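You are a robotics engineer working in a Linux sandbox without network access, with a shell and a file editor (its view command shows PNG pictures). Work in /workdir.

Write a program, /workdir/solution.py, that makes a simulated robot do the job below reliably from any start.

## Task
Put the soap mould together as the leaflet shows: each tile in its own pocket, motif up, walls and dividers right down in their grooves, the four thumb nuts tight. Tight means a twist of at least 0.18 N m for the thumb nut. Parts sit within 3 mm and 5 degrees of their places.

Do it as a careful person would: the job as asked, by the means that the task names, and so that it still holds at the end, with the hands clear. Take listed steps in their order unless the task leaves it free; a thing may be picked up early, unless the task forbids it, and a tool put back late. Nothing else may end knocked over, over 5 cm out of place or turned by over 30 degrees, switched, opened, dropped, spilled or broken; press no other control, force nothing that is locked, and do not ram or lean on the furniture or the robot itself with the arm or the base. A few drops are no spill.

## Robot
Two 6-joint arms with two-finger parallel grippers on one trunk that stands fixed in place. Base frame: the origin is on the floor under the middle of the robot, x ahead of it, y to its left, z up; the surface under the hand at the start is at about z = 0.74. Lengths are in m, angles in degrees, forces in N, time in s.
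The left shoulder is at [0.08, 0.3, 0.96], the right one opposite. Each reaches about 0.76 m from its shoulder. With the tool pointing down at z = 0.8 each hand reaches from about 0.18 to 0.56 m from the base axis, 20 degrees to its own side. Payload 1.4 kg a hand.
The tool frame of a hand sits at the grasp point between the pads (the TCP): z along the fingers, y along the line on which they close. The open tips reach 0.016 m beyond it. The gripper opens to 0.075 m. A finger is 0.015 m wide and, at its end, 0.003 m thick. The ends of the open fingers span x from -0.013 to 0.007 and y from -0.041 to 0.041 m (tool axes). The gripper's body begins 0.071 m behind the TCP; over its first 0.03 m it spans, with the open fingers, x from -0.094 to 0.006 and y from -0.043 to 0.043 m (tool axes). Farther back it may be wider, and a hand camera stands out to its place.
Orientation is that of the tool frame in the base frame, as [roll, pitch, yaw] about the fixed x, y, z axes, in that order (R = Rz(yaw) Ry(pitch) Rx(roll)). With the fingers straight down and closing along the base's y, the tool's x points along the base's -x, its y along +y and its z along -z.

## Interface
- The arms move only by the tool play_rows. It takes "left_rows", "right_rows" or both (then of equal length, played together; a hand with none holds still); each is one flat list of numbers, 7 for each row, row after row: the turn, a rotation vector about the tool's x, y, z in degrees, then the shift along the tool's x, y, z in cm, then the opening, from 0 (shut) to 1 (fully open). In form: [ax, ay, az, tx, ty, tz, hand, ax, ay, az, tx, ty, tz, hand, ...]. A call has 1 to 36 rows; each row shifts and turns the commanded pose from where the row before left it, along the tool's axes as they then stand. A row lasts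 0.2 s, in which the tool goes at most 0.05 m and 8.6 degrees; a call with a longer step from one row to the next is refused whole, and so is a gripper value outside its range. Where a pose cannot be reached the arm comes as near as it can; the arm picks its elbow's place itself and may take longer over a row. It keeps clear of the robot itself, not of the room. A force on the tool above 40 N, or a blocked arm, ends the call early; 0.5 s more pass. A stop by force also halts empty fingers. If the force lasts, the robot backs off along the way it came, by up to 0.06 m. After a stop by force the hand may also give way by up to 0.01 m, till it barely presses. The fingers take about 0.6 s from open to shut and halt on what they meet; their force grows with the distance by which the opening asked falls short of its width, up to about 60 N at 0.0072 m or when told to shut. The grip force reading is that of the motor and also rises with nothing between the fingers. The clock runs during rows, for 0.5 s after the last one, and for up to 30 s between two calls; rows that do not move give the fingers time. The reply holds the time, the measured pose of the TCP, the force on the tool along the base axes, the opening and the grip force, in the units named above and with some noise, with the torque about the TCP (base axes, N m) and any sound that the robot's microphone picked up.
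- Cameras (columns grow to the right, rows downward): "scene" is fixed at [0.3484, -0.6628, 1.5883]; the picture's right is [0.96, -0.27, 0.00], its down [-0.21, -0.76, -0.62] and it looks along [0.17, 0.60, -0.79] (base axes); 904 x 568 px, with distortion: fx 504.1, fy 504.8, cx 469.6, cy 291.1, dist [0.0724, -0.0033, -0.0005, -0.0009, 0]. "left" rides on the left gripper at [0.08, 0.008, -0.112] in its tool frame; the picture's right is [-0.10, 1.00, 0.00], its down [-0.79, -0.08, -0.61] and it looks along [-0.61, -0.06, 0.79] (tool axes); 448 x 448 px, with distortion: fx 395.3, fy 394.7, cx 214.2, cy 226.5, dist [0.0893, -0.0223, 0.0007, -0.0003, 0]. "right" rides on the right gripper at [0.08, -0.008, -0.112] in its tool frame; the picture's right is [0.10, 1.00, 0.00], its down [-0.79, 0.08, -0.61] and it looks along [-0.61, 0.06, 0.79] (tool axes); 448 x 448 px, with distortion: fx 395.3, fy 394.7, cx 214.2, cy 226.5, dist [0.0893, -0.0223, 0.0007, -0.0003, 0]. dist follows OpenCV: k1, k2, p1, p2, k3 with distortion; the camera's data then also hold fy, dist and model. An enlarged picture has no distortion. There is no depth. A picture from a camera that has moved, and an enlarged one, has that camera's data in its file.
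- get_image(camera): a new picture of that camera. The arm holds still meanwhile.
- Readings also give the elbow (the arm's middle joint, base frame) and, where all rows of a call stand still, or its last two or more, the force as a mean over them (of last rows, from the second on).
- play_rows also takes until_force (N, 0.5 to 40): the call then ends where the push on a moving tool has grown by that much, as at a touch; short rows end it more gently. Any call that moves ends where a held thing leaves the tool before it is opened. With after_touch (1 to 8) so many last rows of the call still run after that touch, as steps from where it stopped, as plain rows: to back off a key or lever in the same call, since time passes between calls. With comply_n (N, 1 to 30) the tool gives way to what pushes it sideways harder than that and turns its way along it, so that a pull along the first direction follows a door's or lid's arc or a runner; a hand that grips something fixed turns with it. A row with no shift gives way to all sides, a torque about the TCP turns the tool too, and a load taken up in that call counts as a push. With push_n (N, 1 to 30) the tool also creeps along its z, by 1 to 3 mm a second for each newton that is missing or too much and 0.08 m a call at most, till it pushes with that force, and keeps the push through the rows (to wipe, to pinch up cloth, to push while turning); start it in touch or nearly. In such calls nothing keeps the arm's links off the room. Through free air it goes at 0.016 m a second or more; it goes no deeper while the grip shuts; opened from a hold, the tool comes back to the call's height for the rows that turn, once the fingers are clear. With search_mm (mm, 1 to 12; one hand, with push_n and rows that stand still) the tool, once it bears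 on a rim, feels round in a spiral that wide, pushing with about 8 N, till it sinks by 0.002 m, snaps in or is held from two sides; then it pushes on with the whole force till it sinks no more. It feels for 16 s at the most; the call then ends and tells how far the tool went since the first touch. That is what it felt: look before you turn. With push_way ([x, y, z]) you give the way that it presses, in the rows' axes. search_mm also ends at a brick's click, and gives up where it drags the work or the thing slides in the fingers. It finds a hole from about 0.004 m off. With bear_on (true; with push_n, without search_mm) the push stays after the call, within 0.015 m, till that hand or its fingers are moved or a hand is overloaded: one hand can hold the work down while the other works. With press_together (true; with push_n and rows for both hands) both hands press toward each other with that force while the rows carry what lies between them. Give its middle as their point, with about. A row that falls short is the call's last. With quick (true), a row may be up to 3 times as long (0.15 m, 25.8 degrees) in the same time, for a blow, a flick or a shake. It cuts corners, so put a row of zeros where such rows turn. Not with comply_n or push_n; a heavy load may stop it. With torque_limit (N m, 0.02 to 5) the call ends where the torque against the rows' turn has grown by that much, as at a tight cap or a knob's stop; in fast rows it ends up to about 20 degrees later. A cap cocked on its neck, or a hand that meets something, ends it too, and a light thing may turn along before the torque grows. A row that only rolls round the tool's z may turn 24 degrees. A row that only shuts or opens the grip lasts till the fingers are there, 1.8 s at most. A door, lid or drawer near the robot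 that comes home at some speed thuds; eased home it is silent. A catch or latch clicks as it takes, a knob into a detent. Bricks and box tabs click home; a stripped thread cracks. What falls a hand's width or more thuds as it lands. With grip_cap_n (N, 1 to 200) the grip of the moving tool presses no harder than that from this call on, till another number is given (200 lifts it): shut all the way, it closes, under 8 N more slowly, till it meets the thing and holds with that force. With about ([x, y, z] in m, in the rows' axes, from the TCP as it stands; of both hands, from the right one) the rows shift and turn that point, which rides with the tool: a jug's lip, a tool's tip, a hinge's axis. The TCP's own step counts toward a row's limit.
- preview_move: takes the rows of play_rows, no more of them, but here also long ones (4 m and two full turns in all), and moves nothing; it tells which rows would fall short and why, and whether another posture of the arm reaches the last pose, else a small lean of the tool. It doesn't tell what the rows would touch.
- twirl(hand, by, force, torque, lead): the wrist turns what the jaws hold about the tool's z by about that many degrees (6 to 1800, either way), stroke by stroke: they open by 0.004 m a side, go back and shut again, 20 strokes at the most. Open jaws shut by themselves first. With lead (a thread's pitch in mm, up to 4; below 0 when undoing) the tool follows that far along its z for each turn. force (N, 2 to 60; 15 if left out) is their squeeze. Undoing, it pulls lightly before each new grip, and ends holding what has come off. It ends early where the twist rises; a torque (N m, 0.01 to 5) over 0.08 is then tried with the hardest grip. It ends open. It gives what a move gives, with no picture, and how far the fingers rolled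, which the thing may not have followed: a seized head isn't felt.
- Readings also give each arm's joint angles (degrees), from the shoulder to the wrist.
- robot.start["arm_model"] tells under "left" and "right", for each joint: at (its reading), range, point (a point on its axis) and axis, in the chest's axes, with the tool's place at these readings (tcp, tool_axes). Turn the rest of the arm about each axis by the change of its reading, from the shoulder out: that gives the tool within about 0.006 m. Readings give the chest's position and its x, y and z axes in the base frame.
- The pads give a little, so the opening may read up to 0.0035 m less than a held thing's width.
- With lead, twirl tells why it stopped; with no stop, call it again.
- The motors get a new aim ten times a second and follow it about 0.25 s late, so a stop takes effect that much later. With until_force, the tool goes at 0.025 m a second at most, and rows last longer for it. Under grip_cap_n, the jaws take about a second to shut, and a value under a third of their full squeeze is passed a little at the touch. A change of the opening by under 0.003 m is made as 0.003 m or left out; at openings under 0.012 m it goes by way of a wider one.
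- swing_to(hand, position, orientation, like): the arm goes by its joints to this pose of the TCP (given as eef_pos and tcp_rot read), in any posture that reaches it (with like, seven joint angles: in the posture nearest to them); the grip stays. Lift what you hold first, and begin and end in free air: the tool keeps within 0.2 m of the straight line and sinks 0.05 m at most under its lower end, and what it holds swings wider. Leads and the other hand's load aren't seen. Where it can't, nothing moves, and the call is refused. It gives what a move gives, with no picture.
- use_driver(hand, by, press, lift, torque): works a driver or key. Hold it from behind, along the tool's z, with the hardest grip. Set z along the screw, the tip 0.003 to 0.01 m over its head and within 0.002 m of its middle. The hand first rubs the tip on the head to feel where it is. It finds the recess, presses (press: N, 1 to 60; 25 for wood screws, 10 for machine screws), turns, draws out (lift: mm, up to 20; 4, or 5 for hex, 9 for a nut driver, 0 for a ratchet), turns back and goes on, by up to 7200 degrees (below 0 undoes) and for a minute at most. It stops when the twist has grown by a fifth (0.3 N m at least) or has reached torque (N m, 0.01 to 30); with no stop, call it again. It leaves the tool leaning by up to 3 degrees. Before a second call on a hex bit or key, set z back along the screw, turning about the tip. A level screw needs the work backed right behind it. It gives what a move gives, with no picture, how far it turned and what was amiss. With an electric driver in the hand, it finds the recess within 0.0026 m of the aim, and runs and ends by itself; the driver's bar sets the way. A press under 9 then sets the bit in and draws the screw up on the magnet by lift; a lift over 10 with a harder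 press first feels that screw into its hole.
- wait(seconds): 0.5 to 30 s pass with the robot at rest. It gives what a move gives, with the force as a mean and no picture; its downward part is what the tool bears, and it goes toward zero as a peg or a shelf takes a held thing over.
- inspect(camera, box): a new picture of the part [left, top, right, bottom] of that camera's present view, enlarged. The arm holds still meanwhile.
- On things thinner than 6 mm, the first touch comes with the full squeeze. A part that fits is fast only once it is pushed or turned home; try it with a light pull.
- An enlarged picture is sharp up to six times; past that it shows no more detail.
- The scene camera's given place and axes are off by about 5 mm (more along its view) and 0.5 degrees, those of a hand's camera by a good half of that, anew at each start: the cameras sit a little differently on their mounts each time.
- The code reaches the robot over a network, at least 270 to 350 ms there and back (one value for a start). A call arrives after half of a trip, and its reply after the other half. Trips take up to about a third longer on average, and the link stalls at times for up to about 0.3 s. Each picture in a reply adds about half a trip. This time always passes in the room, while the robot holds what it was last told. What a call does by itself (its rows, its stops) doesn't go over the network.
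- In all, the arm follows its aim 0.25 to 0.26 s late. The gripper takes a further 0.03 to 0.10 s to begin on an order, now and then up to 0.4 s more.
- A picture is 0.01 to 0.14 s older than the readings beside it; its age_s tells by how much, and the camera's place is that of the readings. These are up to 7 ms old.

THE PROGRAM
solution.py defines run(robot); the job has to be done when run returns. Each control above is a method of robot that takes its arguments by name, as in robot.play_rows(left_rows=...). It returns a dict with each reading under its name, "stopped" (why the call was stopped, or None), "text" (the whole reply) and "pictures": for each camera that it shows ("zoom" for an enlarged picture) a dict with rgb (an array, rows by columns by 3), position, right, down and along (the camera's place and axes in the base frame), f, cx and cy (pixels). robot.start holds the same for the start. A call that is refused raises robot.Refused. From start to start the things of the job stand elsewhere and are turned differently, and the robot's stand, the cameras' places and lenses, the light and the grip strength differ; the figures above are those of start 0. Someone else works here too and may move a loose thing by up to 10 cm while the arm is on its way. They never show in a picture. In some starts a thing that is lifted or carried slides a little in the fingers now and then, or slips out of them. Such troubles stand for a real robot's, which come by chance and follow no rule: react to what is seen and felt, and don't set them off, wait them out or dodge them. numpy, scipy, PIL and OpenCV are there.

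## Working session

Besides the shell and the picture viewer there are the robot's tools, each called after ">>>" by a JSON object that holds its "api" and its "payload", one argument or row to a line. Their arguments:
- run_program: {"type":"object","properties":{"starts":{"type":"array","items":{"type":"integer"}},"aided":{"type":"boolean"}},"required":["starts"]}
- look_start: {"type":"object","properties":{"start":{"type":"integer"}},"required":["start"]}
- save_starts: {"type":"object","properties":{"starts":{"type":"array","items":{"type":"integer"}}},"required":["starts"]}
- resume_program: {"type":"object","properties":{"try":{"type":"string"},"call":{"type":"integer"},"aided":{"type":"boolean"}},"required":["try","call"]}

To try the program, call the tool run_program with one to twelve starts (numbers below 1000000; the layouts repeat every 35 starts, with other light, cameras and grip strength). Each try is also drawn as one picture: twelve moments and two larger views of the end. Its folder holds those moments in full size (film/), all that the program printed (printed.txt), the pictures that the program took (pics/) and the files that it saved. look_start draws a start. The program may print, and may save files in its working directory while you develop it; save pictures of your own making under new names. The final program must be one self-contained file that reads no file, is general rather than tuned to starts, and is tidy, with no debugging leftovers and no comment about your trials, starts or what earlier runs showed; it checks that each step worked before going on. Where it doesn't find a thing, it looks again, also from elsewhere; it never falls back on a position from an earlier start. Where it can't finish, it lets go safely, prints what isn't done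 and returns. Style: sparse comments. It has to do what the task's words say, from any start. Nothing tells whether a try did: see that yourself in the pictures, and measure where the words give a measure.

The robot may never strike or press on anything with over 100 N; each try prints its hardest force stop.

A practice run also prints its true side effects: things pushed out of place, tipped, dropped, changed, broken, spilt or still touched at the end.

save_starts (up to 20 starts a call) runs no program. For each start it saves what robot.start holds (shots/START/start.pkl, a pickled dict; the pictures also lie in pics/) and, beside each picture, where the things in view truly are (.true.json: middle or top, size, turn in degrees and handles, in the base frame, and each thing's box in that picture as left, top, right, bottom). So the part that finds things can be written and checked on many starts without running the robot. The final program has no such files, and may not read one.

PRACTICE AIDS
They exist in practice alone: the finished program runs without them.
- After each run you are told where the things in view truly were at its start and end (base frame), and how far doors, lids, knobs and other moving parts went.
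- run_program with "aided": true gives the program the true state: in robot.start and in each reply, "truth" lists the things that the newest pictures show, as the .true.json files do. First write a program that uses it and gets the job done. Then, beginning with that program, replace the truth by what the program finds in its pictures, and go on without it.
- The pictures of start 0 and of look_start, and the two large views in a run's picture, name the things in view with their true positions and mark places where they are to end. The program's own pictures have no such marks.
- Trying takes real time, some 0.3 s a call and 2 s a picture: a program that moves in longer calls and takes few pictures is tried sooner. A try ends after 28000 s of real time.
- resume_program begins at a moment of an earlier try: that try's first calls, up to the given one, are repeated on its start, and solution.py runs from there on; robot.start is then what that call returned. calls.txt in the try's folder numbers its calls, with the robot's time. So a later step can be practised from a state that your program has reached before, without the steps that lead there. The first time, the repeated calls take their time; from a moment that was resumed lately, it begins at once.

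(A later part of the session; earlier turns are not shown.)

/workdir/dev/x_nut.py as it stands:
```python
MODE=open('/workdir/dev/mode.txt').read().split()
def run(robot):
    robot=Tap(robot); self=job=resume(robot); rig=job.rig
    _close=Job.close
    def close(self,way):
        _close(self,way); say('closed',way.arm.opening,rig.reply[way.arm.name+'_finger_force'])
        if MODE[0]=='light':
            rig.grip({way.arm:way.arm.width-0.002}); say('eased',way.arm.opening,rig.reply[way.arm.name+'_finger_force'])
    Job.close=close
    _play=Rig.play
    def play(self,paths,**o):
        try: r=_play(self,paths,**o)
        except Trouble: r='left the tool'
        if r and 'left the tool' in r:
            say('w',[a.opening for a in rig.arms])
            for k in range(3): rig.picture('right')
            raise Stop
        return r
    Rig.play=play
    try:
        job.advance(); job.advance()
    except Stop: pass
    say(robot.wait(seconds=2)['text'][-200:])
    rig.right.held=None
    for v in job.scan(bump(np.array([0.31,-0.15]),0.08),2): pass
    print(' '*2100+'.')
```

View /workdir/pics/s.png

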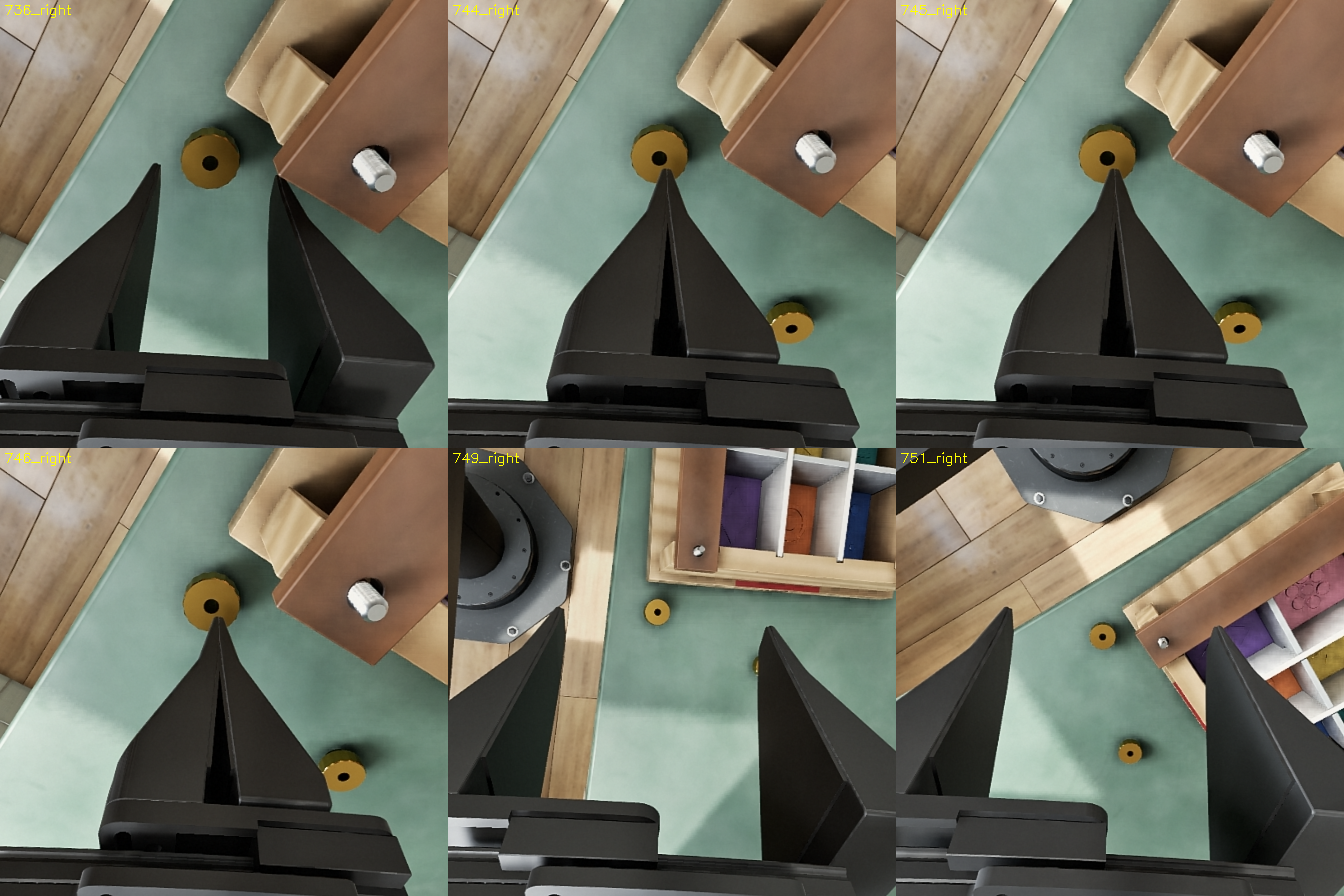

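```bash
cd /workdir && echo light > dev/mode.txt && python dev/build.py dev/debug.py dev/main.py dev/x_nut.py && cat src/30_arm.py
```

```text
# ---------------------------------------------------------------- the arms

LIMITS = np.array([(-148, 173), (-88, 118), (2, 175), (-88, 88), (2, 178), (-118, 118)]) * DEG
STRAIGHTEST, ELBOW_PLAY = 26 * DEG, 8.5 * DEG
SLACK = np.array([0.7, 0.6, 0.8, 1.2, 1.6, 1.5]) * DEG
WIDEST = 0.075


class Trouble(Exception):
    """A step did not work."""


def camera_pose(picture):
    return pose(np.c_[picture['right'], picture['down'], picture['along']], picture['position'])


def hand_things(T, opening):
    return [Thing('hand', T)] + [Thing('finger', T @ np.diag([1, side, 1, 1]) @ shift(y=opening / 2)) for side in (1, -1)]


class Arm:
    """The readings' kinematics, and a calibrated copy of them that tells where the tool truly is."""

    def __init__(self, name):
        self.name, self.side = name, 1 if name == 'left' else -1
        s = self.side
        self.foot = np.array([0.06, 0.3 * s, 0.96])
        self.pivots = self.foot + [(0, 0, 0), (0.02, 0, 0), (0.02, 0, 0.264), (-0.04, 0, 0.509), (-0.04, 0, 0.583),
                                   (-0.04, 0, 0.583), (0.004, -0.1663 * s, 0.583)]
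        self.axes = np.array([(0, 0, -s), (0, 1, 0), (0, 1, 0), (0, 1, 0), (-s, 0, 0), (0, 1, 0)], float)
        self.home = pose(np.array([(1, 0, 0), (0, 0, -s), (0, s, 0)]), self.pivots[6])
        self.screws = np.zeros((6, 4, 4))
        for screw, axis, pivot in zip(self.screws, self.axes, self.pivots):
            screw[:3, :3], screw[:3, 3] = np.cross(np.eye(3), axis), np.cross(pivot, axis)
        along = unit(np.array([-0.6092, -0.0596 * s, 0.7908]))
        right = unit(np.cross(along, UP))
        self.tool = Node(np.eye(4))
        self.camera = Node(pose(np.c_[right, np.cross(along, right), along], (0.08, 0.0078 * s, -0.112)), self.tool)
        self.q = self.read = self.aim = self.aimed = self.opening = self.held = self.way = self.width = None
        self.asked, self.tries = WIDEST, 0
        self.forget()

    def forget(self):
        self.sightings, self.flaws, self.doubt, self.fix = [], np.zeros(48), np.eye(48), np.eye(4)
        self.links = self.flawed_links(self.flaws)

    def flawed_links(self, flaws):
        """Each link is a little out of shape, and each joint reads off."""
        twists = flaws[:42].reshape(7, 6) * np.vstack([spread(10, 0.4), [spread(0.8, 0.15)] * 5, spread(1.5, 0.3)])
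        twists[:6, 3:] += self.axes * (flaws[42:] * (0.7, 0.7, 1, 3, 2, 2) * DEG)[:, None]
        twists[:2, 4] += np.array([-0.7, 0.8]) * DEG
        return [shift(*p) @ from_twist(x) @ shift(*-p) for p, x in zip(self.pivots, twists)]

    def forward(self, q, links=None):
        q = np.asarray(q)[..., None, None]
        T = np.eye(4)
        for i, screw in enumerate(self.screws):
            if links:
                T = T @ links[i]
            T = T @ (np.eye(4) + np.sin(q[..., i, :, :]) * screw + (1 - np.cos(q[..., i, :, :])) * screw @ screw)
        return (T @ links[6] if links else T) @ self.home

    def limbs(self, q):
        T, parts = np.eye(4), []
        for kind, screw, angle in zip((None, 'upper arm', 'forearm', 'wrist'), self.screws, self.true_posture(q, self.links)):
            T = T @ (np.eye(4) + np.sin(angle) * screw + (1 - np.cos(angle)) * screw @ screw)
            parts += [Thing(kind, T @ shift(*self.foot))] if kind else []
        return parts

    def body(self):
        return self.limbs(self.q) + hand_things(self.tool.T, self.opening)

    def backward(self, T):
        x, z = T[..., :3, 0], T[..., :3, 2]
        wrist = T[..., :3, 3] - 0.1663 * z - 0.044 * x - self.foot
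        out = unit(wrist * (1, 1, 0))
        dot = lambda a, b: (a * b).sum(-1)
        pitch = np.arctan2(dot(z, out), z[..., 2]) % (2 * np.pi)
        level = out * np.cos(pitch)[..., None] - UP * np.sin(pitch)[..., None]
        r, h = dot(wrist, out) - 0.02 - 0.074 * np.sin(pitch), wrist[..., 2] - 0.074 * np.cos(pitch)
        upper, fore = 0.264, np.hypot(0.06, 0.245)
        bend = np.arccos(np.clip((r * r + h * h - upper ** 2 - fore ** 2) / (2 * upper * fore), -1, 1))
        q2 = np.arctan2(r, h) - np.arctan2(fore * np.sin(bend), upper + fore * np.cos(bend))
        q3 = bend + np.arctan2(0.06, 0.245)
        return np.stack([-self.side * np.arctan2(out[..., 1], out[..., 0]), q2, q3, pitch - q2 - q3,
                         np.arccos(np.clip(-self.side * dot(z, np.cross(UP, out)), -1, 1)),
                         -self.side * np.arctan2(dot(np.cross(level, x), z), dot(level, x))], -1)

    def true_posture(self, q, links):
        """The wrist sags, and the elbow is never farther from its reading than its play."""
        sagged, pitch = np.array(q), np.sum(q[..., 1:4], -1)
        sagged[..., 3] += 0.8 * DEG * np.sin(pitch)
        sagged[..., 4] -= 0.5 * DEG * np.cos(pitch) * np.cos(q[..., 4])
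        true = self.backward(self.forward(sagged, links))
        excess = np.clip(true[..., 2], q[..., 2] - ELBOW_PLAY, q[..., 2] + ELBOW_PLAY) - true[..., 2]
        return true + excess[..., None] * (0, -0.49, 1, -0.51, 0, 0)

    def truly(self, q):
        return self.fix @ self.forward(self.true_posture(q, self.links))

    def solve(self, T):
        """The joint readings at which the tool truly has this pose (or these poses)."""
        q = true = self.backward(inverse(self.fix) @ np.asarray(T))
        for _ in range(5):
            q = q + wrap(true - self.true_posture(q, self.links))
        q[..., 2] = np.where(true[..., 2] < STRAIGHTEST - ELBOW_PLAY, 0, q[..., 2])
        return q

    def ease(self, q):
        """How far the posture is from the nearest joint limit and from the stretched arm."""
        return np.minimum(np.minimum(q - LIMITS[:, 0], LIMITS[:, 1] - q).min(-1) - 2 * DEG, q[..., 2] - STRAIGHTEST)

    def first_reached(self, poses):
        return poses[np.minimum(self.ease(self.solve(poses)), -3 * DEG).argmax()]

    def pivoted(self):
        """How far the part in the hand has turned between the pads."""
        return gap(self.held.T @ self.way.grasp, np.eye(4))[1]

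    def take(self, read):
        self.read = read
        self.tool.T = self.truly(self.q) @ inverse(self.forward(self.q)) @ read

    def keep_fix(self):
        """Keeps what a fit has made of the tool's pose as a correction for the moves nearby."""
        fitted = self.tool.T
        self.fix = np.eye(4)
        self.take(self.read)
        self.fix, self.tool.T = fitted @ inverse(self.tool.T), fitted

    def linearise(self, q):
        """The camera's pose, and how it changes with the flaws."""
        C = self.forward(self.true_posture(q, self.links)) @ self.camera.T
        back = inverse(C)
        D = np.array([back @ self.forward(self.true_posture(q, self.flawed_links(self.flaws + step))) @ self.camera.T
                      for step in 1e-3 * np.eye(48)])
        return C, np.moveaxis(np.concatenate([D[..., :3, 3], D[..., (2, 0, 1), (1, 2, 0)]], -1), 0, -1) / 1e-3

    def camera_doubt(self, q):
        J = self.linearise(q)[1]
        return J @ self.doubt @ np.swapaxes(J, -1, -2) + np.diag(spread(0.8, 0.15) ** 2)

    def learn(self, camera, covariance):
        """Takes the camera's fitted pose as a sighting, and fits the flaws to all sightings."""
        seen = camera @ inverse(self.read @ self.camera.T) @ self.forward(self.q) @ self.camera.T
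        self.sightings.append((self.q, seen, inverse(np.linalg.cholesky(covariance + np.diag(spread(0.6, 0.12) ** 2)))))
        qs, seen, whiten = map(np.array, zip(*self.sightings))
        for _ in range(2):
            C, J = self.linearise(qs)
            r = np.einsum('nij,nj->ni', whiten, [to_twist(D) for D in inverse(C) @ seen])
            w = 1 / np.sqrt(1 + (r * r).mean(1) / 9) if _ else np.ones(len(r))
            J, r = (w[:, None, None] * whiten @ J).reshape(-1, 48), (w[:, None] * r).ravel()
            self.doubt = inverse(J.T @ J + np.eye(48))
            self.flaws = self.flaws + self.doubt @ (J.T @ r - self.flaws)
            self.links = self.flawed_links(self.flaws)
        self.take(self.read)


class Rig:
    """Talks to the robot."""

    def __init__(self, robot):
        self.robot = robot
        self.left, self.right = self.arms = Arm('left'), Arm('right')
        self.scene = Node(camera_pose(robot.start['pictures']['scene']))
        self.update(robot.start)
        for arm in self.arms:
            arm.aimed = arm.read

    def other(self, arm):
        return self.arms[arm is self.left]

    def update(self, reply):
        self.reply = reply
        for arm in self.arms:
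            roll, pitch, yaw = np.array(reply[arm.name + '_tcp_rot']) * DEG
            arm.q = np.delete(reply[arm.name + '_joint angles'], 2) * DEG
            arm.take(pose(turn((0, 0, yaw)) @ turn((0, pitch, 0)) @ turn((roll, 0, 0)), reply[arm.name + '_eef_pos']))
            arm.opening = reply[arm.name + '_opening']
            arm.aim = arm.read
        return reply

    def play(self, paths, onward=False, **options):
        """Plays paths of poses, given as the readings would have them, and tells why they were stopped, if so.

        A path makes up for the error that the last one left, unless it goes onward from where that one aimed."""
        for arm in paths if onward else ():
            arm.aim = arm.aimed
        paths = {arm: line(arm.aim, path[0], 0.04, 8 * DEG) + list(path[1:]) for arm, path in paths.items()}
        count = max(map(len, paths.values()))
        for first in range(0, count, 36):
            rows, aims = {}, {}
            for arm, path in paths.items():
                poses = [arm.aim] + [path[min(i, len(path) - 1)] for i in range(first, min(first + 36, count))]
                steps = np.array([to_twist(inverse(a) @ b) for a, b in zip(poses, poses[1:])])
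                table = np.c_[steps[:, 3:] / DEG, steps[:, :3] * 100, np.full(len(steps), arm.asked / WIDEST)]
                rows[arm.name + '_rows'], aims[arm] = np.round(table, 5).ravel().tolist(), poses[-1]
            stopped = self.update(self.robot.play_rows(**rows, **options))['stopped']
            if 'meet the other arm' in self.reply['text']:
                raise Trouble("the arms are in each other's way")
            for arm, aim in aims.items():
                arm.aimed = arm.read if stopped else aim
            for arm in self.arms:
                if arm.held and arm.opening < 0.6 * arm.width:
                    raise Trouble(f'the {arm.held.name} slipped out of the fingers')
            if stopped:
                return stopped
            for arm in aims if first + 36 < count else ():
                arm.aim = arm.aimed

    def rows_through(self, arm, postures, step):
        """Poses for a way through these postures, straight in the joints' space."""
        path, last = [], arm.q
        for q in postures:
            fine = arm.forward(np.linspace(last, q, 9))
            lengths = [max(np.array(gap(a, b)) / (step, step * 7.5 * DEG / 0.04)) for a, b in zip(fine, fine[1:])]
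            path += list(arm.forward(np.linspace(last, q, int(8 * max(lengths)) + 2)[1:]))
            last = q
        return path

    def rows_along(self, arm, poses, step):
        """Poses for a way that is truly straight between these poses."""
        path = [arm.tool.T]
        for T in poses:
            path += line(path[-1], T, step)
        return self.reachable(arm, path[1:])

    def reachable(self, arm, poses):
        """True poses as the readings would have them."""
        postures = arm.solve(poses)
        if arm.ease(postures).min() < -6 * DEG:
            raise Trouble(f'the {arm.name} arm cannot reach there')
        return list(arm.forward(postures))

    def follow(self, paths, **options):
        stopped = self.play(paths, **options)
        if stopped:
            raise Trouble(stopped)

    def move(self, arm, *poses, step=0.02, **options):
        self.follow({arm: self.rows_along(arm, poses, step)}, **options)

    def settle(self, arm, T, within=0.7 * MM, lever=0.05, tries=3):
        """Corrects the tool's pose till it is that near, for points as far from it as the lever."""
        for _ in range(tries):
            offset, angle = gap(arm.tool.T, T)
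            if np.hypot(offset, angle * lever) < within:
                break
            self.move(arm, T)

    def way_in(self, arm, T):
        """Poses that lead up and come down to this one from the same side in every joint, so that friction and play act alike."""
        q, above = arm.solve([T, raised(T, 0.01)])
        way = (above - q) * (0, 1, 1, 1, 0, 0)
        way = np.where(way < 0, -1, 1) * np.clip(abs(way), SLACK, 4 * DEG)
        clear = [raised(arm.aim, T[2, 3] - arm.tool.T[2, 3] + 0.004)] * int(arm.tool.T[2, 3] < T[2, 3])
        return clear + line(clear[0] if clear else arm.aim, arm.forward(q + way), 0.02) + list(arm.forward(q + np.outer((1, 0.5, 0), way)))

    def trim(self, arm, share, touching):
        """Lets the next move make up for only a share of the last one's error and, after a touch, hardly press any harder."""
        arm.aim = between(arm.aimed, arm.read, share)
        arm.aim[2, 3] = min(arm.read[2, 3], arm.aimed[2, 3] + (0.001 if touching else np.inf))

    def grip(self, widths, **options):
        for arm, width in widths.items():
            arm.asked = float(np.clip(width, 0, WIDEST))
        self.play({arm: [arm.aimed] * (3 if arm.asked == 0 else 1) for arm in widths}, onward=True, **options)

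    def picture(self, camera, box=None):
        if box is None:
            return self.robot.get_image(camera=camera)['pictures'][camera]
        return self.robot.inspect(camera=camera, box=[int(round(b)) for b in box])['pictures']['zoom']

    def look(self, arm, box=None):
        return View(self.picture(arm.name, box), arm.camera, self.other(arm).body()).mask_gripper(arm.opening)
```

>>> {"api": "resume_program", "payload": {
  "try": "048_start153",
  "call": 677
}}

```text
start 153: the program ran to its end; ended at 1294 s after 38 calls; force stops 0; side effects: none; picture: runs/050_start153/film.png
truly, at the start (base frame, m): mould base middle [0.585, 0.02, 0.786], turned -9.0 degrees; pink motif tile middle [0.472, -0.322, 0.747], turned -66.0 degrees; yellow motif tile middle [0.333, -0.492, 0.747], turned -111.0 degrees; teal motif tile middle [0.519, -0.191, 0.747], turned -106.0 degrees; purple motif tile middle [0.399, -0.135, 0.747], turned 1.0 degrees; orange motif tile middle [0.449, -0.5, 0.747], turned 41.0 degrees; blue motif tile middle [0.358, -0.331, 0.747], turned -87.0 degrees; long wall middle [0.333, 0.254, 0.765], turned -92.0 degrees; end wall middle [0.441, 0.293, 0.765], turned 99.0 degrees; cross divider middle [0.633, 0.265, 0.771], turned -84.0 degrees; clamp bar middle [0.661, -0.464, 0.745], turned 121.0 degrees; long wall middle [0.39, 0.293, 0.765], turned 90.0 degrees; end wall middle [0.503, 0.282, 0.765], turned -98.0 degrees; cross divider middle [0.672, 0.269, 0.771], turned -84.0 degrees; clamp bar middle [0.661, -0.234, 0.745], turned 100.0 degrees; long divider middle [0.593, 0.26, 0.771], turned -84.0 degrees
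truly, at the end (base frame, m): mould base middle [0.434, 0.007, 0.786], turned 4.0 degrees; pink motif tile middle [0.374, 0.041, 0.762], turned 4.0 degrees; yellow motif tile middle [0.432, 0.045, 0.762], turned 4.0 degrees; teal motif tile middle [0.489, 0.049, 0.762], turned 4.0 degrees; purple motif tile middle [0.381, -0.036, 0.762], turned 4.0 degrees; orange motif tile middle [0.437, -0.032, 0.762], turned -176.0 degrees; blue motif tile middle [0.494, -0.028, 0.762], turned 4.0 degrees; long wall middle [0.429, 0.09, 0.785], turned -176.0 degrees; end wall middle [0.345, 0.0, 0.785], turned -86.0 degrees; cross divider middle [0.463, 0.009, 0.785], turned 94.0 degrees; clamp bar middle [0.331, 0.0, 0.815], turned -86.0 degrees; long wall middle [0.441, -0.077, 0.785], turned 4.0 degrees; end wall middle [0.524, 0.012, 0.785], turned 94.0 degrees; cross divider middle [0.407, 0.004, 0.785], turned 94.0 degrees; clamp bar middle [0.538, 0.014, 0.815], turned -86.0 degrees; long divider middle [0.435, 0.007, 0.785], turned -176.0 degrees
tch 0.75/989 base 0.85/280 [-0.1  0.5  0.   0.   0.   0. ] [-0.2 -0.1  1.5  0.1  0.1  0. ] [ 0.  0.  0. -0. -0. -0.]
[709 91s]    misfit [ 0.1  0.6  0.1  0.9 -0.1  0. ] xy 0.6 z 0.1..0.1
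[710 93s] t_joint angles: [50.7, 47.6, 0.0, 63.0, 67.6, 88.8, 85.9]
right_elbow: [0.1961, -0.1339, 1.138]
chest position: [0.0001, 0.0001, 0.9602]
chest axes: [[1.0, 0.0, 0.0], [0.0, 1.0, 0.0], [0.0, 0.0, 1.0]]
                                                                                                                                                                                                                                                                                                                                                                                                                                                                                                                                                                                                                                                                                                                                                                                                                                                                                                                                                                                                                                                                                                                                                                                                                                                                                                                                                                                                                                                                                                                                                                                                                                                                                                                                                                                                                                                                                                                                                                                                                                                                                                                                                                                    .
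```

```bash
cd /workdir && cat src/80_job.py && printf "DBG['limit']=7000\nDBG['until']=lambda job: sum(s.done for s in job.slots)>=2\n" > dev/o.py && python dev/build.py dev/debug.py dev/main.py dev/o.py
```

```text
# ---------------------------------------------------------------- the job

EASY, AWKWARD = 5, 14


class Job(Hands):
    def goals(self, slot):
        return [self.base.world @ where for where in slot.poses]

    def nearest_first(self, thing):
        return sorted(self.rig.arms, key=lambda arm: np.linalg.norm(thing.world[:3, 3] - arm.foot))

    def anywhere(self, arms, part):
        return lambda spots, yaws: awkwardness(arms, part.kind, spots, yaws, 0.46)

    def relocate(self, part, cost_of, ghosts=(), suits=lambda goal: True):
        """Moves a part to a free place on the table, if there is a way."""
        goals = free_places(part, self.things + list(ghosts), self.outline, cost_of)
        for batch in (goals[:4], goals[4:12], goals[12:]):
            batch = list(filter(suits, batch))
            for arm in self.nearest_first(part) if batch else ():
                way = plan(arm, part, self.things, batch, 0.012)
                if way and way.cost < 2 * AWKWARD:
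                    self.pick(way)
                    self.put_down(arm, way.goal)
                    return True
        return False

    def clear_away(self, parts, ghosts):
        """Moves parts out of the way of these shapes, and if possible also out of the rack's way."""
        lane = complex(*self.rack.world[:2, 3]) - np.linspace(0.05, 0.2, 4)[:, None]
        for part in parts:
            reach = self.anywhere(self.nearest_first(part)[:1], part)
            if not self.relocate(part, lambda spots, yaws: reach(spots, yaws) + 3 * (abs(spots - lane).min(0) < 0.11), ghosts):
                return False
        return True

    def shove(self, thing, cost_of):
        """Slides a thing to a place where it costs less, if there is a way."""
        riders, ways = self.riders(thing), []
        for arm in self.rig.arms:
            for points, hook in contacts(arm, thing, riders):
                if hook or not (riders and ways):
                    way = slide_plan(arm, thing, riders, points, hook, self.things, self.outline, functools.partial(cost_of, arm))
                    ways += [(way[0] + (not hook) * (50 if riders else 15) + 2 * whim(thing), arm, hook, *way[1:])] if way else []
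        for _, arm, hook, touch, move, blockers in sorted(ways, key=lambda way: way[0]):
            ghosts = [Thing(t.kind, between(t.world, move @ t.world, s)) for t in [thing] + riders for s in (0.33, 0.67, 1)]
            if self.clear_away(blockers, ghosts):
                self.slide(arm, thing, touch, move, hook)
                return True
        return False

    def draw_near(self, part):
        """Slides a part that is hard to take, or the rack that it stands in, to a better place, if there is a way."""
        wanted = self.riders(self.rack) if part.parent else [part]
        limit = EASY if part.parent or grounded(part) and stance(part)[1][2] < 0.02 else 3 * AWKWARD
        if all(any((way := plan(arm, t, self.things)) and way.cost < limit for arm in self.nearest_first(t)) for t in wanted):
            return False
        reach = 0.47 if part.parent or grounded(part) else 0.62
        return self.shove(part.chain()[-1], lambda arm, moves, turns: sum(
            awkwardness([arm], t.kind, planar(t.world)[0] + moves, yaw_of(t.world) + turns, reach) for t in wanted))

    def stand_up(self, nut):
        """Sets a nut down more upright than it lies, or at least in the open, if there is a way."""
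        now = np.arccos(np.clip(nut.world[2, 2], -1, 1)) / DEG
        places = free_places(Thing('nut', stance(nut)[0]), self.around(nut), self.outline, self.anywhere(self.rig.arms, nut))[::3]
        for incline in [a for a in (0, 10, 20, 90, 100, 110) if a < now - 25] + [now]:
            goals = [T @ nut_rest(incline * DEG) @ flat(0, 0, 0, spin * DEG) for T in places for spin in range(0, 180, 30 if now > 150 else 180)]
            for arm in self.nearest_first(nut):
                way = goals and plan(arm, nut, self.things, goals, 0.012)
                if way and way.cost < 2 * AWKWARD:
                    self.pick(way)
                    self.put_down(arm, way.goal)
                    return True
        return False

    def return_rack(self):
        while self.rack_home is not None and self.rack in self.things and self.rack.handled < 12:
            off, askew = planar(self.rack.T)[0] - planar(self.rack_home)[0], wrap(yaw_of(self.rack.T) - yaw_of(self.rack_home), np.pi)
            cost_of = lambda arm, moves, turns: (abs(off + moves) / 0.005) ** 2 + ((askew + turns) / (3.2 * DEG)) ** 2
            if cost_of(None, 0, 0) < 40 or not self.shove(self.rack, cost_of):
                return

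    def arrange(self):
        """Takes the base to where the arms reach all that is left to do, and moves the nuts that the mould would shut in."""
        for _ in range(4):
            needs = []
            for slot in [s for s in self.slots if not s.done]:
                sides = {self.nearest_first(t)[0] for t in self.loose() if t.name == slot.name and slot.kind != 'nut'}
                needs.append((slot, {arm: 12 * bool(sides and arm not in sides) for arm in self.rig.arms}))
            target, blockers = base_target(self.base, needs, self.around(self.base, *self.riders(self.base)), self.outline)
            mould = [Thing('base', target)] + [Thing(slot.kind, target @ slot.poses[0]) for slot in self.slots]
            for nut in [t for t in self.loose() if t.kind == 'nut' and t not in blockers]:
                ways = (plan(arm, nut, mould + [t for t in self.loose() if t.kind == 'nut']) for arm in self.nearest_first(nut))
                blockers += [nut] * (not any(way and way.cost < EASY for way in ways))
            if self.clear_away(blockers, [Thing('base', between(self.base.world, target, share)) for share in (0.33, 0.67, 1)]):
                if gap(target, self.base.world)[0] < 1e-6:
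                    return
                self.drag_base(target)

    def deliver(self, arm, slots):
        """Puts the part in this hand into one of the slots, or else down on the table."""
        def easiest(goals):
            poses = np.array(goals).reshape(-1, 4, 4) @ inverse(part.T)
            cost = strain(arm, poses, ENTRY[part.kind] + 0.008, 4 * DEG) + 0.3 * abs(arm.solve(poses) - arm.q).max(1) ** 2
            cost += [max(0.002 - clearance(T, hand_points(arm.width + 0.004), self.around(part), table=False), 0) / 0.0005 for T in poses]
            return (cost + 0.05 * np.arange(len(poses))).argmin() if np.isfinite(cost).any() else None

        part = arm.held
        arm.tries += 1
        options = [(slot, where) for slot in slots if slot.name == part.name for where in slot.poses]
        if options and arm.tries <= 3 and arm.pivoted() < 25 * DEG:
            i = easiest([self.base.world @ where for _, where in options])
            if i is not None:
                return self.place(arm, *options[i])
        for blindly in (False, True)[arm.tries > 5:]:
            part.T = inverse(arm.way.grasp) if blindly else part.T
            lying = Thing(part.kind, pose(arm.way.attitude, part.world[:3, 3]))
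            goals = free_places(lying, self.around(part), self.outline, self.anywhere([arm], part))
            i = easiest(goals)
            if i is not None:
                return self.put_down(arm, goals[i], blindly)
        raise Trouble(f'there is no place for the {part.name}')

    def bring(self, part, slot):
        """Makes a part ready for a slot that it cannot be taken straight to; tells whether there was a way."""
        entry, goals = ENTRY[slot.kind], self.goals(slot)
        if self.draw_near(part):
            return True
        if part.kind == 'nut' and not upright(part):
            return self.stand_up(part)
        ways = [way for way in (plan(arm, part, self.things) for arm in self.rig.arms) if way]
        if upright(part) and 'divider' not in part.kind:
            for arm in self.rig.arms if ways else ():
                suits = lambda goal: (way := plan(arm, part, self.things, goals, entry, at=goal)) and way.cost < AWKWARD - 3
                if plan(arm, part, self.things, goals, entry, offered=True) and self.relocate(part, self.anywhere([arm], part), suits=suits):
                    return True
            return False
        for to_table in (False, True):
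            for giver in [way.arm for way in ways]:
                taker = self.rig.other(giver)
                if to_table:
                    standing = Thing(part.kind, shift(0.4, 0, TABLE))
                    goals = free_places(standing, self.around(part), self.outline, self.anywhere([taker], part))[:6]
                way = goals and handover(giver, taker, part, self.things, goals, entry)
                if way:
                    self.hand_over(*way)
                    return True
        return False

    def fill(self, slots):
        """Takes up a part for one of these slots, or does what is needed before that."""
        pairs = [(slot, part) for slot in slots for part in self.loose() if part.name == slot.name]
        for part in [t for t in self.loose() if t.fallen]:
            self.scrutinise(part)
        strays = [t for t in self.loose() if t.parent is None and not grounded(t)]
        if strays:
            top = max(strays, key=lambda t: stance(t)[0][2, 3])
            if all(part is not top for _, part in pairs):
                if self.relocate(top, self.anywhere(self.nearest_first(top)[:1], top)) or self.draw_near(top):
                    return
            pairs = [(slot, part) for slot, part in pairs if part is top] or pairs
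        if not pairs:
            self.search()
            if any(t.name == slot.name for t in self.loose() for slot in slots):
                return
            raise Trouble(f'the {slots[0].name} is nowhere to be seen')
        best = None
        for rank in (0, 1):
            for slot, part in pairs:
                if upright(part) and not (best and best.cost < EASY):
                    way = plan(self.nearest_first(part)[rank], part, self.things, self.goals(slot), ENTRY[slot.kind])
                    best = way if way and (not best or way.cost < best.cost) else best
        if not best or best.cost > AWKWARD:
            pairs.sort(key=lambda pair: np.linalg.norm(pair[1].world[:3, 3] - self.nearest_first(pair[1])[0].foot))
            if any(self.bring(part, slot) for slot, part in pairs):
                return
            if not best:
                self.arranged = None
                raise Trouble(f'no hand can bring the {pairs[0][1].name} to its place')
        elif (best.cost > EASY or best.part.parent) and self.draw_near(best.part):
            return
        self.pick(best)

    def adopt(self):
        """Counts parts that turn out to lie in their places."""
        for slot, part in itertools.product(self.due(), self.loose()):
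            for where in slot.poses:
                if not slot.part and part.parent is None and part.name == slot.name:
                    aside, low, _ = self.misfit(part, where)
                    if self.seated(part, where) or part.kind == 'nut' and upright(part) and aside < 0.009 and low < 0.006:
                        self.fix(part, slot, where)

    def advance(self):
        """Does the next thing that is due, and tells whether there was any."""
        self.adopt()
        due, holding = self.due(), [arm for arm in self.rig.arms if arm.held]
        if not due:
            return False
        if self.base not in self.things:
            self.search()
            if self.base not in self.things:
                raise Trouble('the base is nowhere to be seen')
        elif holding:
            self.deliver(holding[0], [slot for slot in due if not slot.part])
        elif self.arranged is None or gap(self.arranged, self.base.world)[0] > 0.03:
            self.arrange()
            self.arranged = self.base.world
        elif any(slot.part for slot in due):
            self.tighten(next(slot for slot in due if slot.part))
        else:
            if all(t.parent is self.base for t in self.parts if 'divider' in t.kind):
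                self.return_rack()
            self.fill(due)
        return True

    def recover(self, looking=True):
        """Gets the hands clear after a trouble, and looks at what has changed."""
        rig = self.rig
        for arm in rig.arms:
            part = arm.held
            if part and (arm.opening < 0.6 * arm.width or part.parent is not arm.tool):
                arm.held = None
                if part.parent is arm.tool:
                    self.lose(part)
            if not arm.held and arm.asked == 0 and arm.opening > 0.002:
                rig.grip({arm: arm.opening + 0.008})
            if not arm.held and arm.tool.T[2, 3] < TABLE + 0.15 and self.alarm is None:
                self.alarm = arm.tool.T[:3, 3]
        if apart(rig.left.body(), rig.right.body()) < 0.03:
            self.withdraw([arm for arm in rig.arms if not arm.held])
        for arm in sorted(rig.arms, key=lambda arm: bool(arm.held)):
            if arm.tool.T[2, 3] < TABLE + 0.15:
                self.rise(arm, HOVER + (ENTRY[arm.held.kind] if arm.held else 0))
            if rig.other(arm).held and not arm.held:
                self.park(arm)
        if looking and self.outline is None:
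            self.prepare()
        elif looking and self.alarm is not None:
            self.search()

    def finish(self, troubled):
        """Puts down what is still held, and takes the hands away."""
        for _ in range(8):
            try:
                if troubled:
                    self.recover(looking=False)
                for arm in sorted(self.rig.arms, key=lambda arm: not arm.held):
                    if arm.held:
                        self.deliver(arm, [])
                    self.park(arm)
                return
            except Exception as trouble:
                print('Trouble:', trouble)
                troubled = True

    def work(self):
        troubled, troubles = True, []
        for _ in range(300):
            try:
                if troubled:
                    self.recover()
                    troubled = False
                if not self.advance():
                    break
            except Exception as trouble:
                print('Trouble:', trouble)
                progress = sum(slot.done for slot in self.slots)
                troubled, troubles = True, [past for past in troubles if past[0] == progress] + [(progress, str(trouble))]
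                if len(troubles) > 20 or troubles.count(troubles[-1]) > (3 if 'nowhere' in str(trouble) else 7):
                    break
        self.finish(troubled)
        left = [slot.name + ' is not ' + ('tight' if slot.part else 'in its place') for slot in self.slots if not slot.done]
        print('Not done: ' + '; '.join(left) if left else 'The mould is put together.')


def run(robot):
    Job(robot).work()
```

```bash
cd /workdir && cat src/60_job.py
```

```text
# ---------------------------------------------------------------- what is known of the table, and how the hands look at it

def bump(point, width):
    return np.exp(-0.5 * ((CELLS[:, :2] - point[:2]) ** 2).sum(1) / width ** 2)


def resting(outwards):
    return np.array([-outwards, 10, 94, 76, 90, -2 * max(outwards - 40, 0)]) * DEG


class Lookout:
    def __init__(self, robot):
        self.rig = Rig(robot)
        self.steps = leaflet()
        self.slots = sum(self.steps, [])
        self.base, self.rack = Thing('base', np.eye(4)), Thing('rack', np.eye(4))
        self.parts = [Thing(slot.kind, np.eye(4), slot.name) for slot in self.slots]
        self.things = []
        self.alarm = self.outline = self.rack_home = self.arranged = None

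    def around(self, *but):
        return [t for t in self.things if t not in but]

    def riders(self, thing):
        return [t for t in self.parts if t.parent is thing]

    def loose(self):
        return [t for t in self.parts if t in self.things and t.parent in (None, self.rack)]

    def lost(self):
        return [t for t in (self.base, self.rack, *self.parts) if t not in self.things and t.parent is None]

    def due(self):
        return next((left for step in self.steps if (left := [slot for slot in step if not slot.done])), [])

    def lose(self, thing):
        for part in [thing] + self.riders(thing) * (thing is self.rack):
            part.attach(None)
            self.things = self.around(part, *self.riders(part) * (part is self.base))
        self.alarm = thing.world[:3, 3]

    def obstacles(self, arm):
        return self.around(arm.held) + self.rig.other(arm).body()

    def swing(self, arm, T, opening=None):
        goal = arm.solve(T) if np.ndim(T) == 2 else T
        if arm.ease(goal) < -6 * DEG:
            raise Trouble(f'the {arm.name} arm cannot reach there')
        if opening is not None and not arm.held:
            arm.asked = opening
        self.rig.follow({arm: self.rig.rows_through(arm, route(arm, goal, self.obstacles(arm)) or [goal], 0.028 if arm.held else 0.04)})
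        arm.fix = np.eye(4)
        arm.take(arm.read)

    def park(self, arm, outwards=40):
        if abs(arm.q - resting(outwards)).max() > 5 * DEG:
            self.swing(arm, resting(outwards))

    def use(self, arm):
        self.park(self.rig.other(arm))

    def find_mount(self, arm):
        """Finds how the camera sits on the hand from the open fingers in its picture."""
        self.rig.grip({arm: WIDEST})
        fingers = Thing('fingers', np.eye(4), parent=arm.tool)
        fit = Fit([View(self.rig.picture(arm.name), arm.camera)], [fingers], {arm.camera: spread(3, 0.25)}, spacing=3)
        if fit.search(count=6000).search(count=300).refine().support()[0] < 0.55:
            fit.undo()

    def spot_base(self):
        """Finds the base in the scene camera's picture, moving the arms if they hide it."""
        rig, best = self.rig, (0, None)
        wide = View(rig.robot.start['pictures']['scene'], rig.scene)
        uv = wide.project(grid((0.3, 0.8), (-0.25, 0.25), (TABLE, TABLE), step=0.5))
        half = min(max(np.ptp(uv, axis=0) / wide.size), 1) * wide.size / 2
        middle = np.clip(uv.mean(0), half, wide.size - half)
        arm, points = rig.arms[int(rig.scene.T[1, 3] < 0)], grid((0.32, 0.68), (-0.17, 0.17), (TABLE, TABLE), step=0.04)
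        seen = lambda q: in_sight(rig.scene.T[:3, 3], points, arm.limbs(q) + hand_things(arm.truly(q), WIDEST)).mean()
        self.use(arm)
        for outwards in sorted((40, 60, 80, 15, -10, -40), key=lambda a: abs(a - 40) / 400 - seen(resting(a))):
            self.park(arm, outwards)
            picture = rig.picture('scene', np.r_[middle - half, middle + half])
            view = View(picture, Node(camera_pose(picture)), rig.left.body() + rig.right.body(), spread((3, 3, 12), 0.3))
            value = find_base([view], self.base, [], []) * len(showing(view, surface(self.base), [])) / 24
            best = max(best, (value, self.base.T), key=lambda option: option[0])
            if value > 0.75:
                break
        if best[0] < 0.4:
            raise Trouble('the base is nowhere to be seen')
        self.base.T, self.things = best[1], [self.base]

    def calibrate(self, arm):
        """Learns where the hand truly is from pictures of the base, and gives those pictures."""
        self.use(arm)
        arm.forget()
        postures = overlooks(arm, apply(self.base.world, grid((-0.04, 0.04), (-0.04, 0.04), (0.02, 0.02), step=0.02)), (0.22, 0.44))[:150]
        views = []
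        for _ in range(min(16, len(postures))):
            if len(views) < 2:
                worth = 0.1 * RNG.random(len(postures)) - (arm.truly(postures) @ arm.camera.T)[:, 2, 2]
            else:
                worth = np.linalg.slogdet(arm.camera_doubt(postures))[1] - 0.3 * abs(postures - arm.q).max(1)
            self.swing(arm, postures[worth.argmax()], WIDEST)
            postures = np.delete(postures, worth.argmax(), 0)
            view = self.rig.look(arm).frozen()
            fit = Fit([view], [self.base], {view.camera: np.linalg.cholesky(arm.camera_doubt(arm.q))})
            support, points = fit.search(count=20000 if len(views) < 3 else 4000).search(count=300).refine().support()
            if support > 0.68 and points > 60:
                arm.learn(view.camera.T, fit.error(view.camera))
                views.append(view)
            if len(views) == 6:
                break
        if len(views) < 4:
            raise Trouble(f'the {arm.name} camera does not make out the base')
        return views

    def prepare(self):
        for arm in self.rig.arms:
            self.find_mount(arm)
        self.spot_base()
        for arm in self.rig.arms:
            views = self.calibrate(arm)
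        orient(views, self.base, on_table(0.3, 0.1), [], 2)
        DECK.T = shift(*np.mean([apply(arm.links[0], arm.foot) - arm.foot for arm in self.rig.arms], 0)[:2], TABLE)
        self.search()
        self.outline, self.rack_home = border(self.things), self.rack.T if self.rack in self.things else None

    def scan(self, wanted, count):
        """Pictures from the free hands of the cells that are most wanted; lowers the want for those seen."""
        pool, rows = [], []
        for arm in [arm for arm in self.rig.arms if not arm.held]:
            weight = wanted * np.clip(0.6 + 5 * arm.side * CELLS[:, 1], 0.01, 1)
            postures = overlooks(arm, RNG.choice(CELLS, 500, p=weight / weight.sum()), (0.25, 0.5))[:400]
            pool += [(arm, q, C[:3, 3]) for q, C in zip(postures, arm.truly(postures) @ arm.camera.T)]
            rows.append(coverage(arm.truly(postures) @ arm.camera.T))
        seen, eyes, chosen, views = np.vstack(rows), np.array([eye for *_, eye in pool]), [], []
        for _ in range(count if pool else 0):
            best = (seen @ wanted).argmax()
            chosen.append(pool[best])
            wanted *= 1 - 0.7 * seen[best]
            seen[np.linalg.norm(eyes - eyes[best], axis=1) < 0.06] *= 0.5
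        for arm, q, _ in sorted(chosen, key=lambda c: (c[0].side, c[1][0])):
            self.use(arm)
            self.swing(arm, q, WIDEST)
            views.append(self.rig.look(arm).frozen())
        return views

    def review(self, views):
        """Gives up the things that these views should show and do not; tells whether there were any."""
        count = len(self.things)
        for thing in [t for t in self.things if t.parent is None]:
            others = self.around(thing, *self.riders(thing))
            clear = [v for v in views if len(showing(v, surface(thing), others)) >= 18 and gap(v.camera.world, thing.world)[0] < 0.62]
            if clear and thing in self.things:
                before = thing.T
                value = examine(clear, thing, sliding(thing, 3, 2), others, self.riders(thing))
                if value < {'base': 0.44, 'rack': 0.5, 'nut': 0.56}.get(thing.kind, 0.62):
                    thing.T = before
                    if value < 0.4 or thing.kind != 'nut' or shade(clear, surface(thing), 'nut', others) < 0.25:
                        self.lose(thing)
        return len(self.things) < count

    def identify(self, tile, views):
        """Shares out the colours that are not yet in the mould among the tiles, by what each has shown so far."""
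        tile.tint = tile.tint + tint(views, tile, self.things)
        tiles = [t for t in self.parts if t.kind == 'tile' and t.parent is not self.base]
        votes = [dict(zip(HUES, np.log(np.full(len(HUES), 30) + t.tint * (t in self.things)))) for t in tiles]
        orders = itertools.permutations(t.name for t in tiles)
        for t, name in zip(tiles, max(orders, key=lambda order: sum(vote[name] for vote, name in zip(votes, order)))):
            t.name = name

    def recognise(self, views, fallen, least):
        """Looks for the lost things in these views; gives the places of those that fewer than the least number show."""
        base, rack, doubtful = self.base, self.rack, []
        dividers = lambda: [t for t in self.lost() if 'divider' in t.kind]
        if base in self.lost() and find_base(views, base, self.riders(base), self.things) > (0.5 if self.riders(base) else 0.68):
            self.things += [base] + self.riders(base)
        if rack in self.lost():
            self.things += find_rack(views, rack, dividers(), self.things, int(fallen))
        for y in RACK_SLOTS if fallen and rack in self.things else ():
            for part in dividers():
                self.things += [part] * find_at(views, part, rack.world @ shift(y=y, z=0.006), 1.5 * SLOT_PLAY, self.things)
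        for slot in [slot for slot in self.due() if fallen and not slot.part and base in self.things]:
            for part in [t for t in self.lost() if t.name == slot.name][:1]:
                self.things += [part] * find_at(views, part, base.world @ slot.poses[0], spread((1, 1, 3), 0.7), self.things)
        wanted = [t for t in self.lost() if t not in (base, rack, *dividers() * (least > 1 and rack in self.lost()))]
        for thing in detect(views, wanted, self.things, fallen):
            if self.outline is not None and overhang(self.outline, (0, 0), np.array([planar(thing.world)[0]]), 0) > 0.13:
                continue
            if sum(len(showing(v, surface(thing), self.things)) >= 8 for v in views) < least:
                doubtful.append(thing.world[:3, 3])
            else:
                self.things.append(thing)
                thing.fallen = fallen
                if thing.kind == 'tile':
                    thing.tint = 0
                    self.identify(thing, views)
        for part in self.loose():
            if 'divider' in part.kind and part.world[2, 2] > 0.98 and rack in self.things and gap(part.world, rack.world)[0] < 0.06:
                part.attach(rack)
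        return doubtful

    def search(self):
        """Looks over the table, first round the spot where something happened, till everything is found."""
        spot, views = self.alarm, []
        wanted = np.ones(len(CELLS)) if spot is None else bump(spot, 0.08)
        for turn_, count in enumerate((12, 3, 3, 4, 4) if spot is None else (3, 3, 4, 6, 6)):
            views = (views + self.scan(wanted, count))[-20:]
            doubtful = self.recognise(views, spot is not None or turn_ > 2, 2 if turn_ < 3 else 1)
            if spot is not None and self.review(views[-count:]):
                doubtful = self.recognise(views, True, 2 if turn_ < 3 else 1)
            self.alarm = None
            if not self.lost():
                return
            near_deck = bump(np.array([0.26, 0]), 0.13) * any(t.kind == 'nut' for t in self.lost())
            wanted = wanted / wanted.max() * (1 + 4 * near_deck) + sum(bump(point, 0.05) for point in doubtful)
            wanted += 0 if spot is None else 0.5 * bump(self.lost()[0].world[:3, 3], 0.12 + 0.1 * turn_)

    def close_views(self, part, count=3):
        """Enlarged pictures of a small part from different sides."""
        points, others, pool, views = surface(part), self.around(part), [], []
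        for arm in self.rig.arms:
            postures = overlooks(arm, points, (0.22, 0.42))[:150]
            pool += [(arm, q, C[:3, 3]) for q, C in zip(postures, arm.truly(postures) @ arm.camera.T)]
        ways = np.array([eye - points.mean(0) for *_, eye in pool]).reshape(-1, 3)
        worth = [in_sight(eye, points - UP * 0.008, others).mean() for *_, eye in pool] - 2 * np.linalg.norm(ways, axis=1) - 0.7 * unit(ways)[:, 2]
        for _ in range(count if pool else 0):
            i = worth.argmax()
            arm, q, _ = pool[i]
            worth += 0.2 * np.array([a is arm for a, *_ in pool]) - 0.5 * np.exp(-4 * ((unit(ways) - unit(ways[i])) ** 2).sum(1))
            self.use(arm)
            self.swing(arm, q, WIDEST)
            whole = self.rig.look(arm)
            half = min(whole.f[0] * 0.07 / np.linalg.norm(ways[i]), 200)
            middle = np.clip(whole.project(points.mean(0)), half, whole.size - half)
            views.append(self.rig.look(arm, np.r_[middle - half, middle + half]).frozen())
        return views

    def scrutinise(self, part):
        """Finds out which way up a nut has fallen."""
        part.fallen = False
        if part.kind == 'nut' and tumble(self.close_views(part), part, self.around(part), True) < 0.42:
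            self.lose(part)
            raise Trouble('the nut is not where it seemed to be')

    def sight(self, arm, thing, reach=5):
        """Fits a thing and its neighbours to a new picture from this hand."""
        F, size = stance(thing)
        near = [t for t in self.things if t.parent is None]
        near = [t for t, room in zip(near, gaps(size, np.array([planar(F)[0]]), planar(F)[1], near)) if room < 0.07]
        main = thing.chain()[-1]
        priors = {t: sliding(t, reach, 0.6 * reach) if t is main else sliding(t, 3, 1.5) for t in near}
        priors.update({t: SLOT_PLAY for t in self.riders(self.rack) if self.rack in near})
        priors[arm.tool] = spread(1.5, 0.3)
        view = self.rig.look(arm)
        fit = Fit([view], near + [r for t in near for r in self.riders(t)], priors, self.things)
        fit.search([main, arm.tool], [main] + self.riders(main))
        for t in priors:
            if t not in (main, arm.tool):
                fit.search([t], [t] + self.riders(t), 500)
        fit.refine()
        if reach > 2 and thing is main and shift_along([view], thing, self.things):
            return self.sight(arm, thing, 2)
        support, points = fit.support(thing)
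        gone = [t for t in near if fit.support(t)[0] < 0.25 and len(showing(view, surface(t), self.around(t))) > 15
                and shade([view], surface(t), t.kind, self.around(t)) < 0.15]
        glaring = 'divider' in thing.kind and shade([view], surface(thing), thing.kind, self.around(thing)) > 0.35
        gone += [thing] * int(support < (0.3 if glaring else 0.45 if thing.kind == 'nut' else 0.55) or points < 12)
        if gone:
            fit.undo()
            for t in gone:
                self.lose(t)
            raise Trouble(f'the {gone[-1].name} is not where it was')
        arm.keep_fix()
        if thing.kind == 'tile':
            self.identify(thing, [view])

    def observe(self, arm, goal, part):
        """Brings this hand's camera to where it sees the ends of the part go into their places."""
        length, _, height = part.shape.size
        entry = ENTRY[part.kind]
        points = apply(goal, grid((-length / 2, length / 2), (0, 0), (max(entry, height) + 0.002, entry + height), step=length / 6))
        postures, ways = viewpoints(arm, points.mean(0), (max(0.2, 0.06 + 0.85 * length), 0.55), (15, 62), 7000)
        cameras = arm.truly(postures) @ arm.camera.T
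        facing = abs(ways @ goal[:3, 1]) if part.kind != 'nut' else np.hypot(*ways.T[:2])
        worth = facing - 0.8 * np.linalg.norm(cameras[:, :3, 3] - points.mean(0), axis=1) - 0.05 * abs(postures - arm.q).max(1)
        worth[arm.truly(postures)[:, 0, 3] > 0.62] = -np.inf
        things, cloud, best = self.obstacles(arm), hand_points(WIDEST), (-np.inf, None)
        hand = self.rig.other(arm).body()
        things += [Thing(t.kind, raised(t.world, rise)) for rise in (0.03, -entry - 0.012) for t in hand]
        for i in np.argsort(-worth[:900]):
            if worth[i] <= best[0]:
                break
            X = apply(inverse(cameras[i]), points)
            uv = X[:, :2] / X[:, 2:]
            seen = (abs(uv[:, 0]) < 0.5) & (uv[:, 1] > -0.54) & (uv[:, 1] < 0.1) & in_sight(cameras[i, :3, 3], points, hand)
            value = worth[i] + 2 * (seen.mean() - 1)
            if value > best[0] and clearance(arm.truly(postures[i]), cloud, things, 0.03) >= 0.025:
                if all(apart(arm.limbs(q)[1:], things[-len(hand):] + hand) > 0.03 for q in np.linspace(postures[i], arm.q, 4)[:3]):
                    best = value, postures[i]
        if best[1] is not None:
            self.swing(arm, best[1], WIDEST)
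        return best[1] is not None

    def watch(self, arms, part, doubt, mould=True):
        """Fits a part in the hand or just let go, and the mould under it, to new pictures from these hands."""
        views = [self.rig.look(arm) for arm in arms]
        mould = [self.base] + [t for t in self.riders(self.base) if t is not part] if mould else []
        held, size = part.parent is arms[0].tool, part.shape.size
        tilts = np.minimum(0.004 / np.maximum(size[1::-1], 0.02) / DEG, 5) * (1 if size[2] < size[1] else (0.05, 1.5))
        for k in (doubt, 3, 2):
            before = part.T
            if k == 2 and not shift_along(views, part, self.things):
                break
            priors = {t: on_table(0.35 * doubt, 0.1 * doubt) for t in mould if t.kind != 'tile'}
            priors.update({arm.tool: spread(1.5 * doubt, 0.3 * doubt) for arm in arms if mould or arm is not arms[0]})
            priors.update({self.base: on_table(3 * k, 1.2 * k)} if mould else {})
            priors[part] = pinched(part, k * k + k) if held else spread((1, 1, 3), (*tilts, 0.5))
            fit = Fit(views, [part] + mould, priors, self.things, spacing=4)
            if mould:
                fit.search([self.base] + [arm.tool for arm in arms], mould, 4000)
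            fit.search([part] + [arm.tool for arm in arms[1:] if not mould], [part], 3000).refine()
            shares = (fit.support(part), 0.33 if part.kind == 'nut' else 0.48), (fit.support(*mould), 0.45 * bool(mould))
            part_seen, mould_seen = (support >= least or points < 15 for (support, points), least in shares)
            if part_seen and mould_seen:
                for arm in arms:
                    arm.keep_fix()
                if held and part.kind == 'tile':
                    self.identify(part, views)
                return
            fit.undo()
            part.T = before
        missing = part if mould_seen else self.base
        if missing is self.base or not held:
            self.lose(missing)
        raise Trouble(f'the {missing.name} is not where it should be')


def pinched(part, k):
    """A prior for a part that may have slid and turned between the pads."""
    return np.kron(np.eye(2), part.T[:3, :3].T) * spread((2 * k, 0.3, 1.3 * k), (0.2, 2 * k, 0.2))
```

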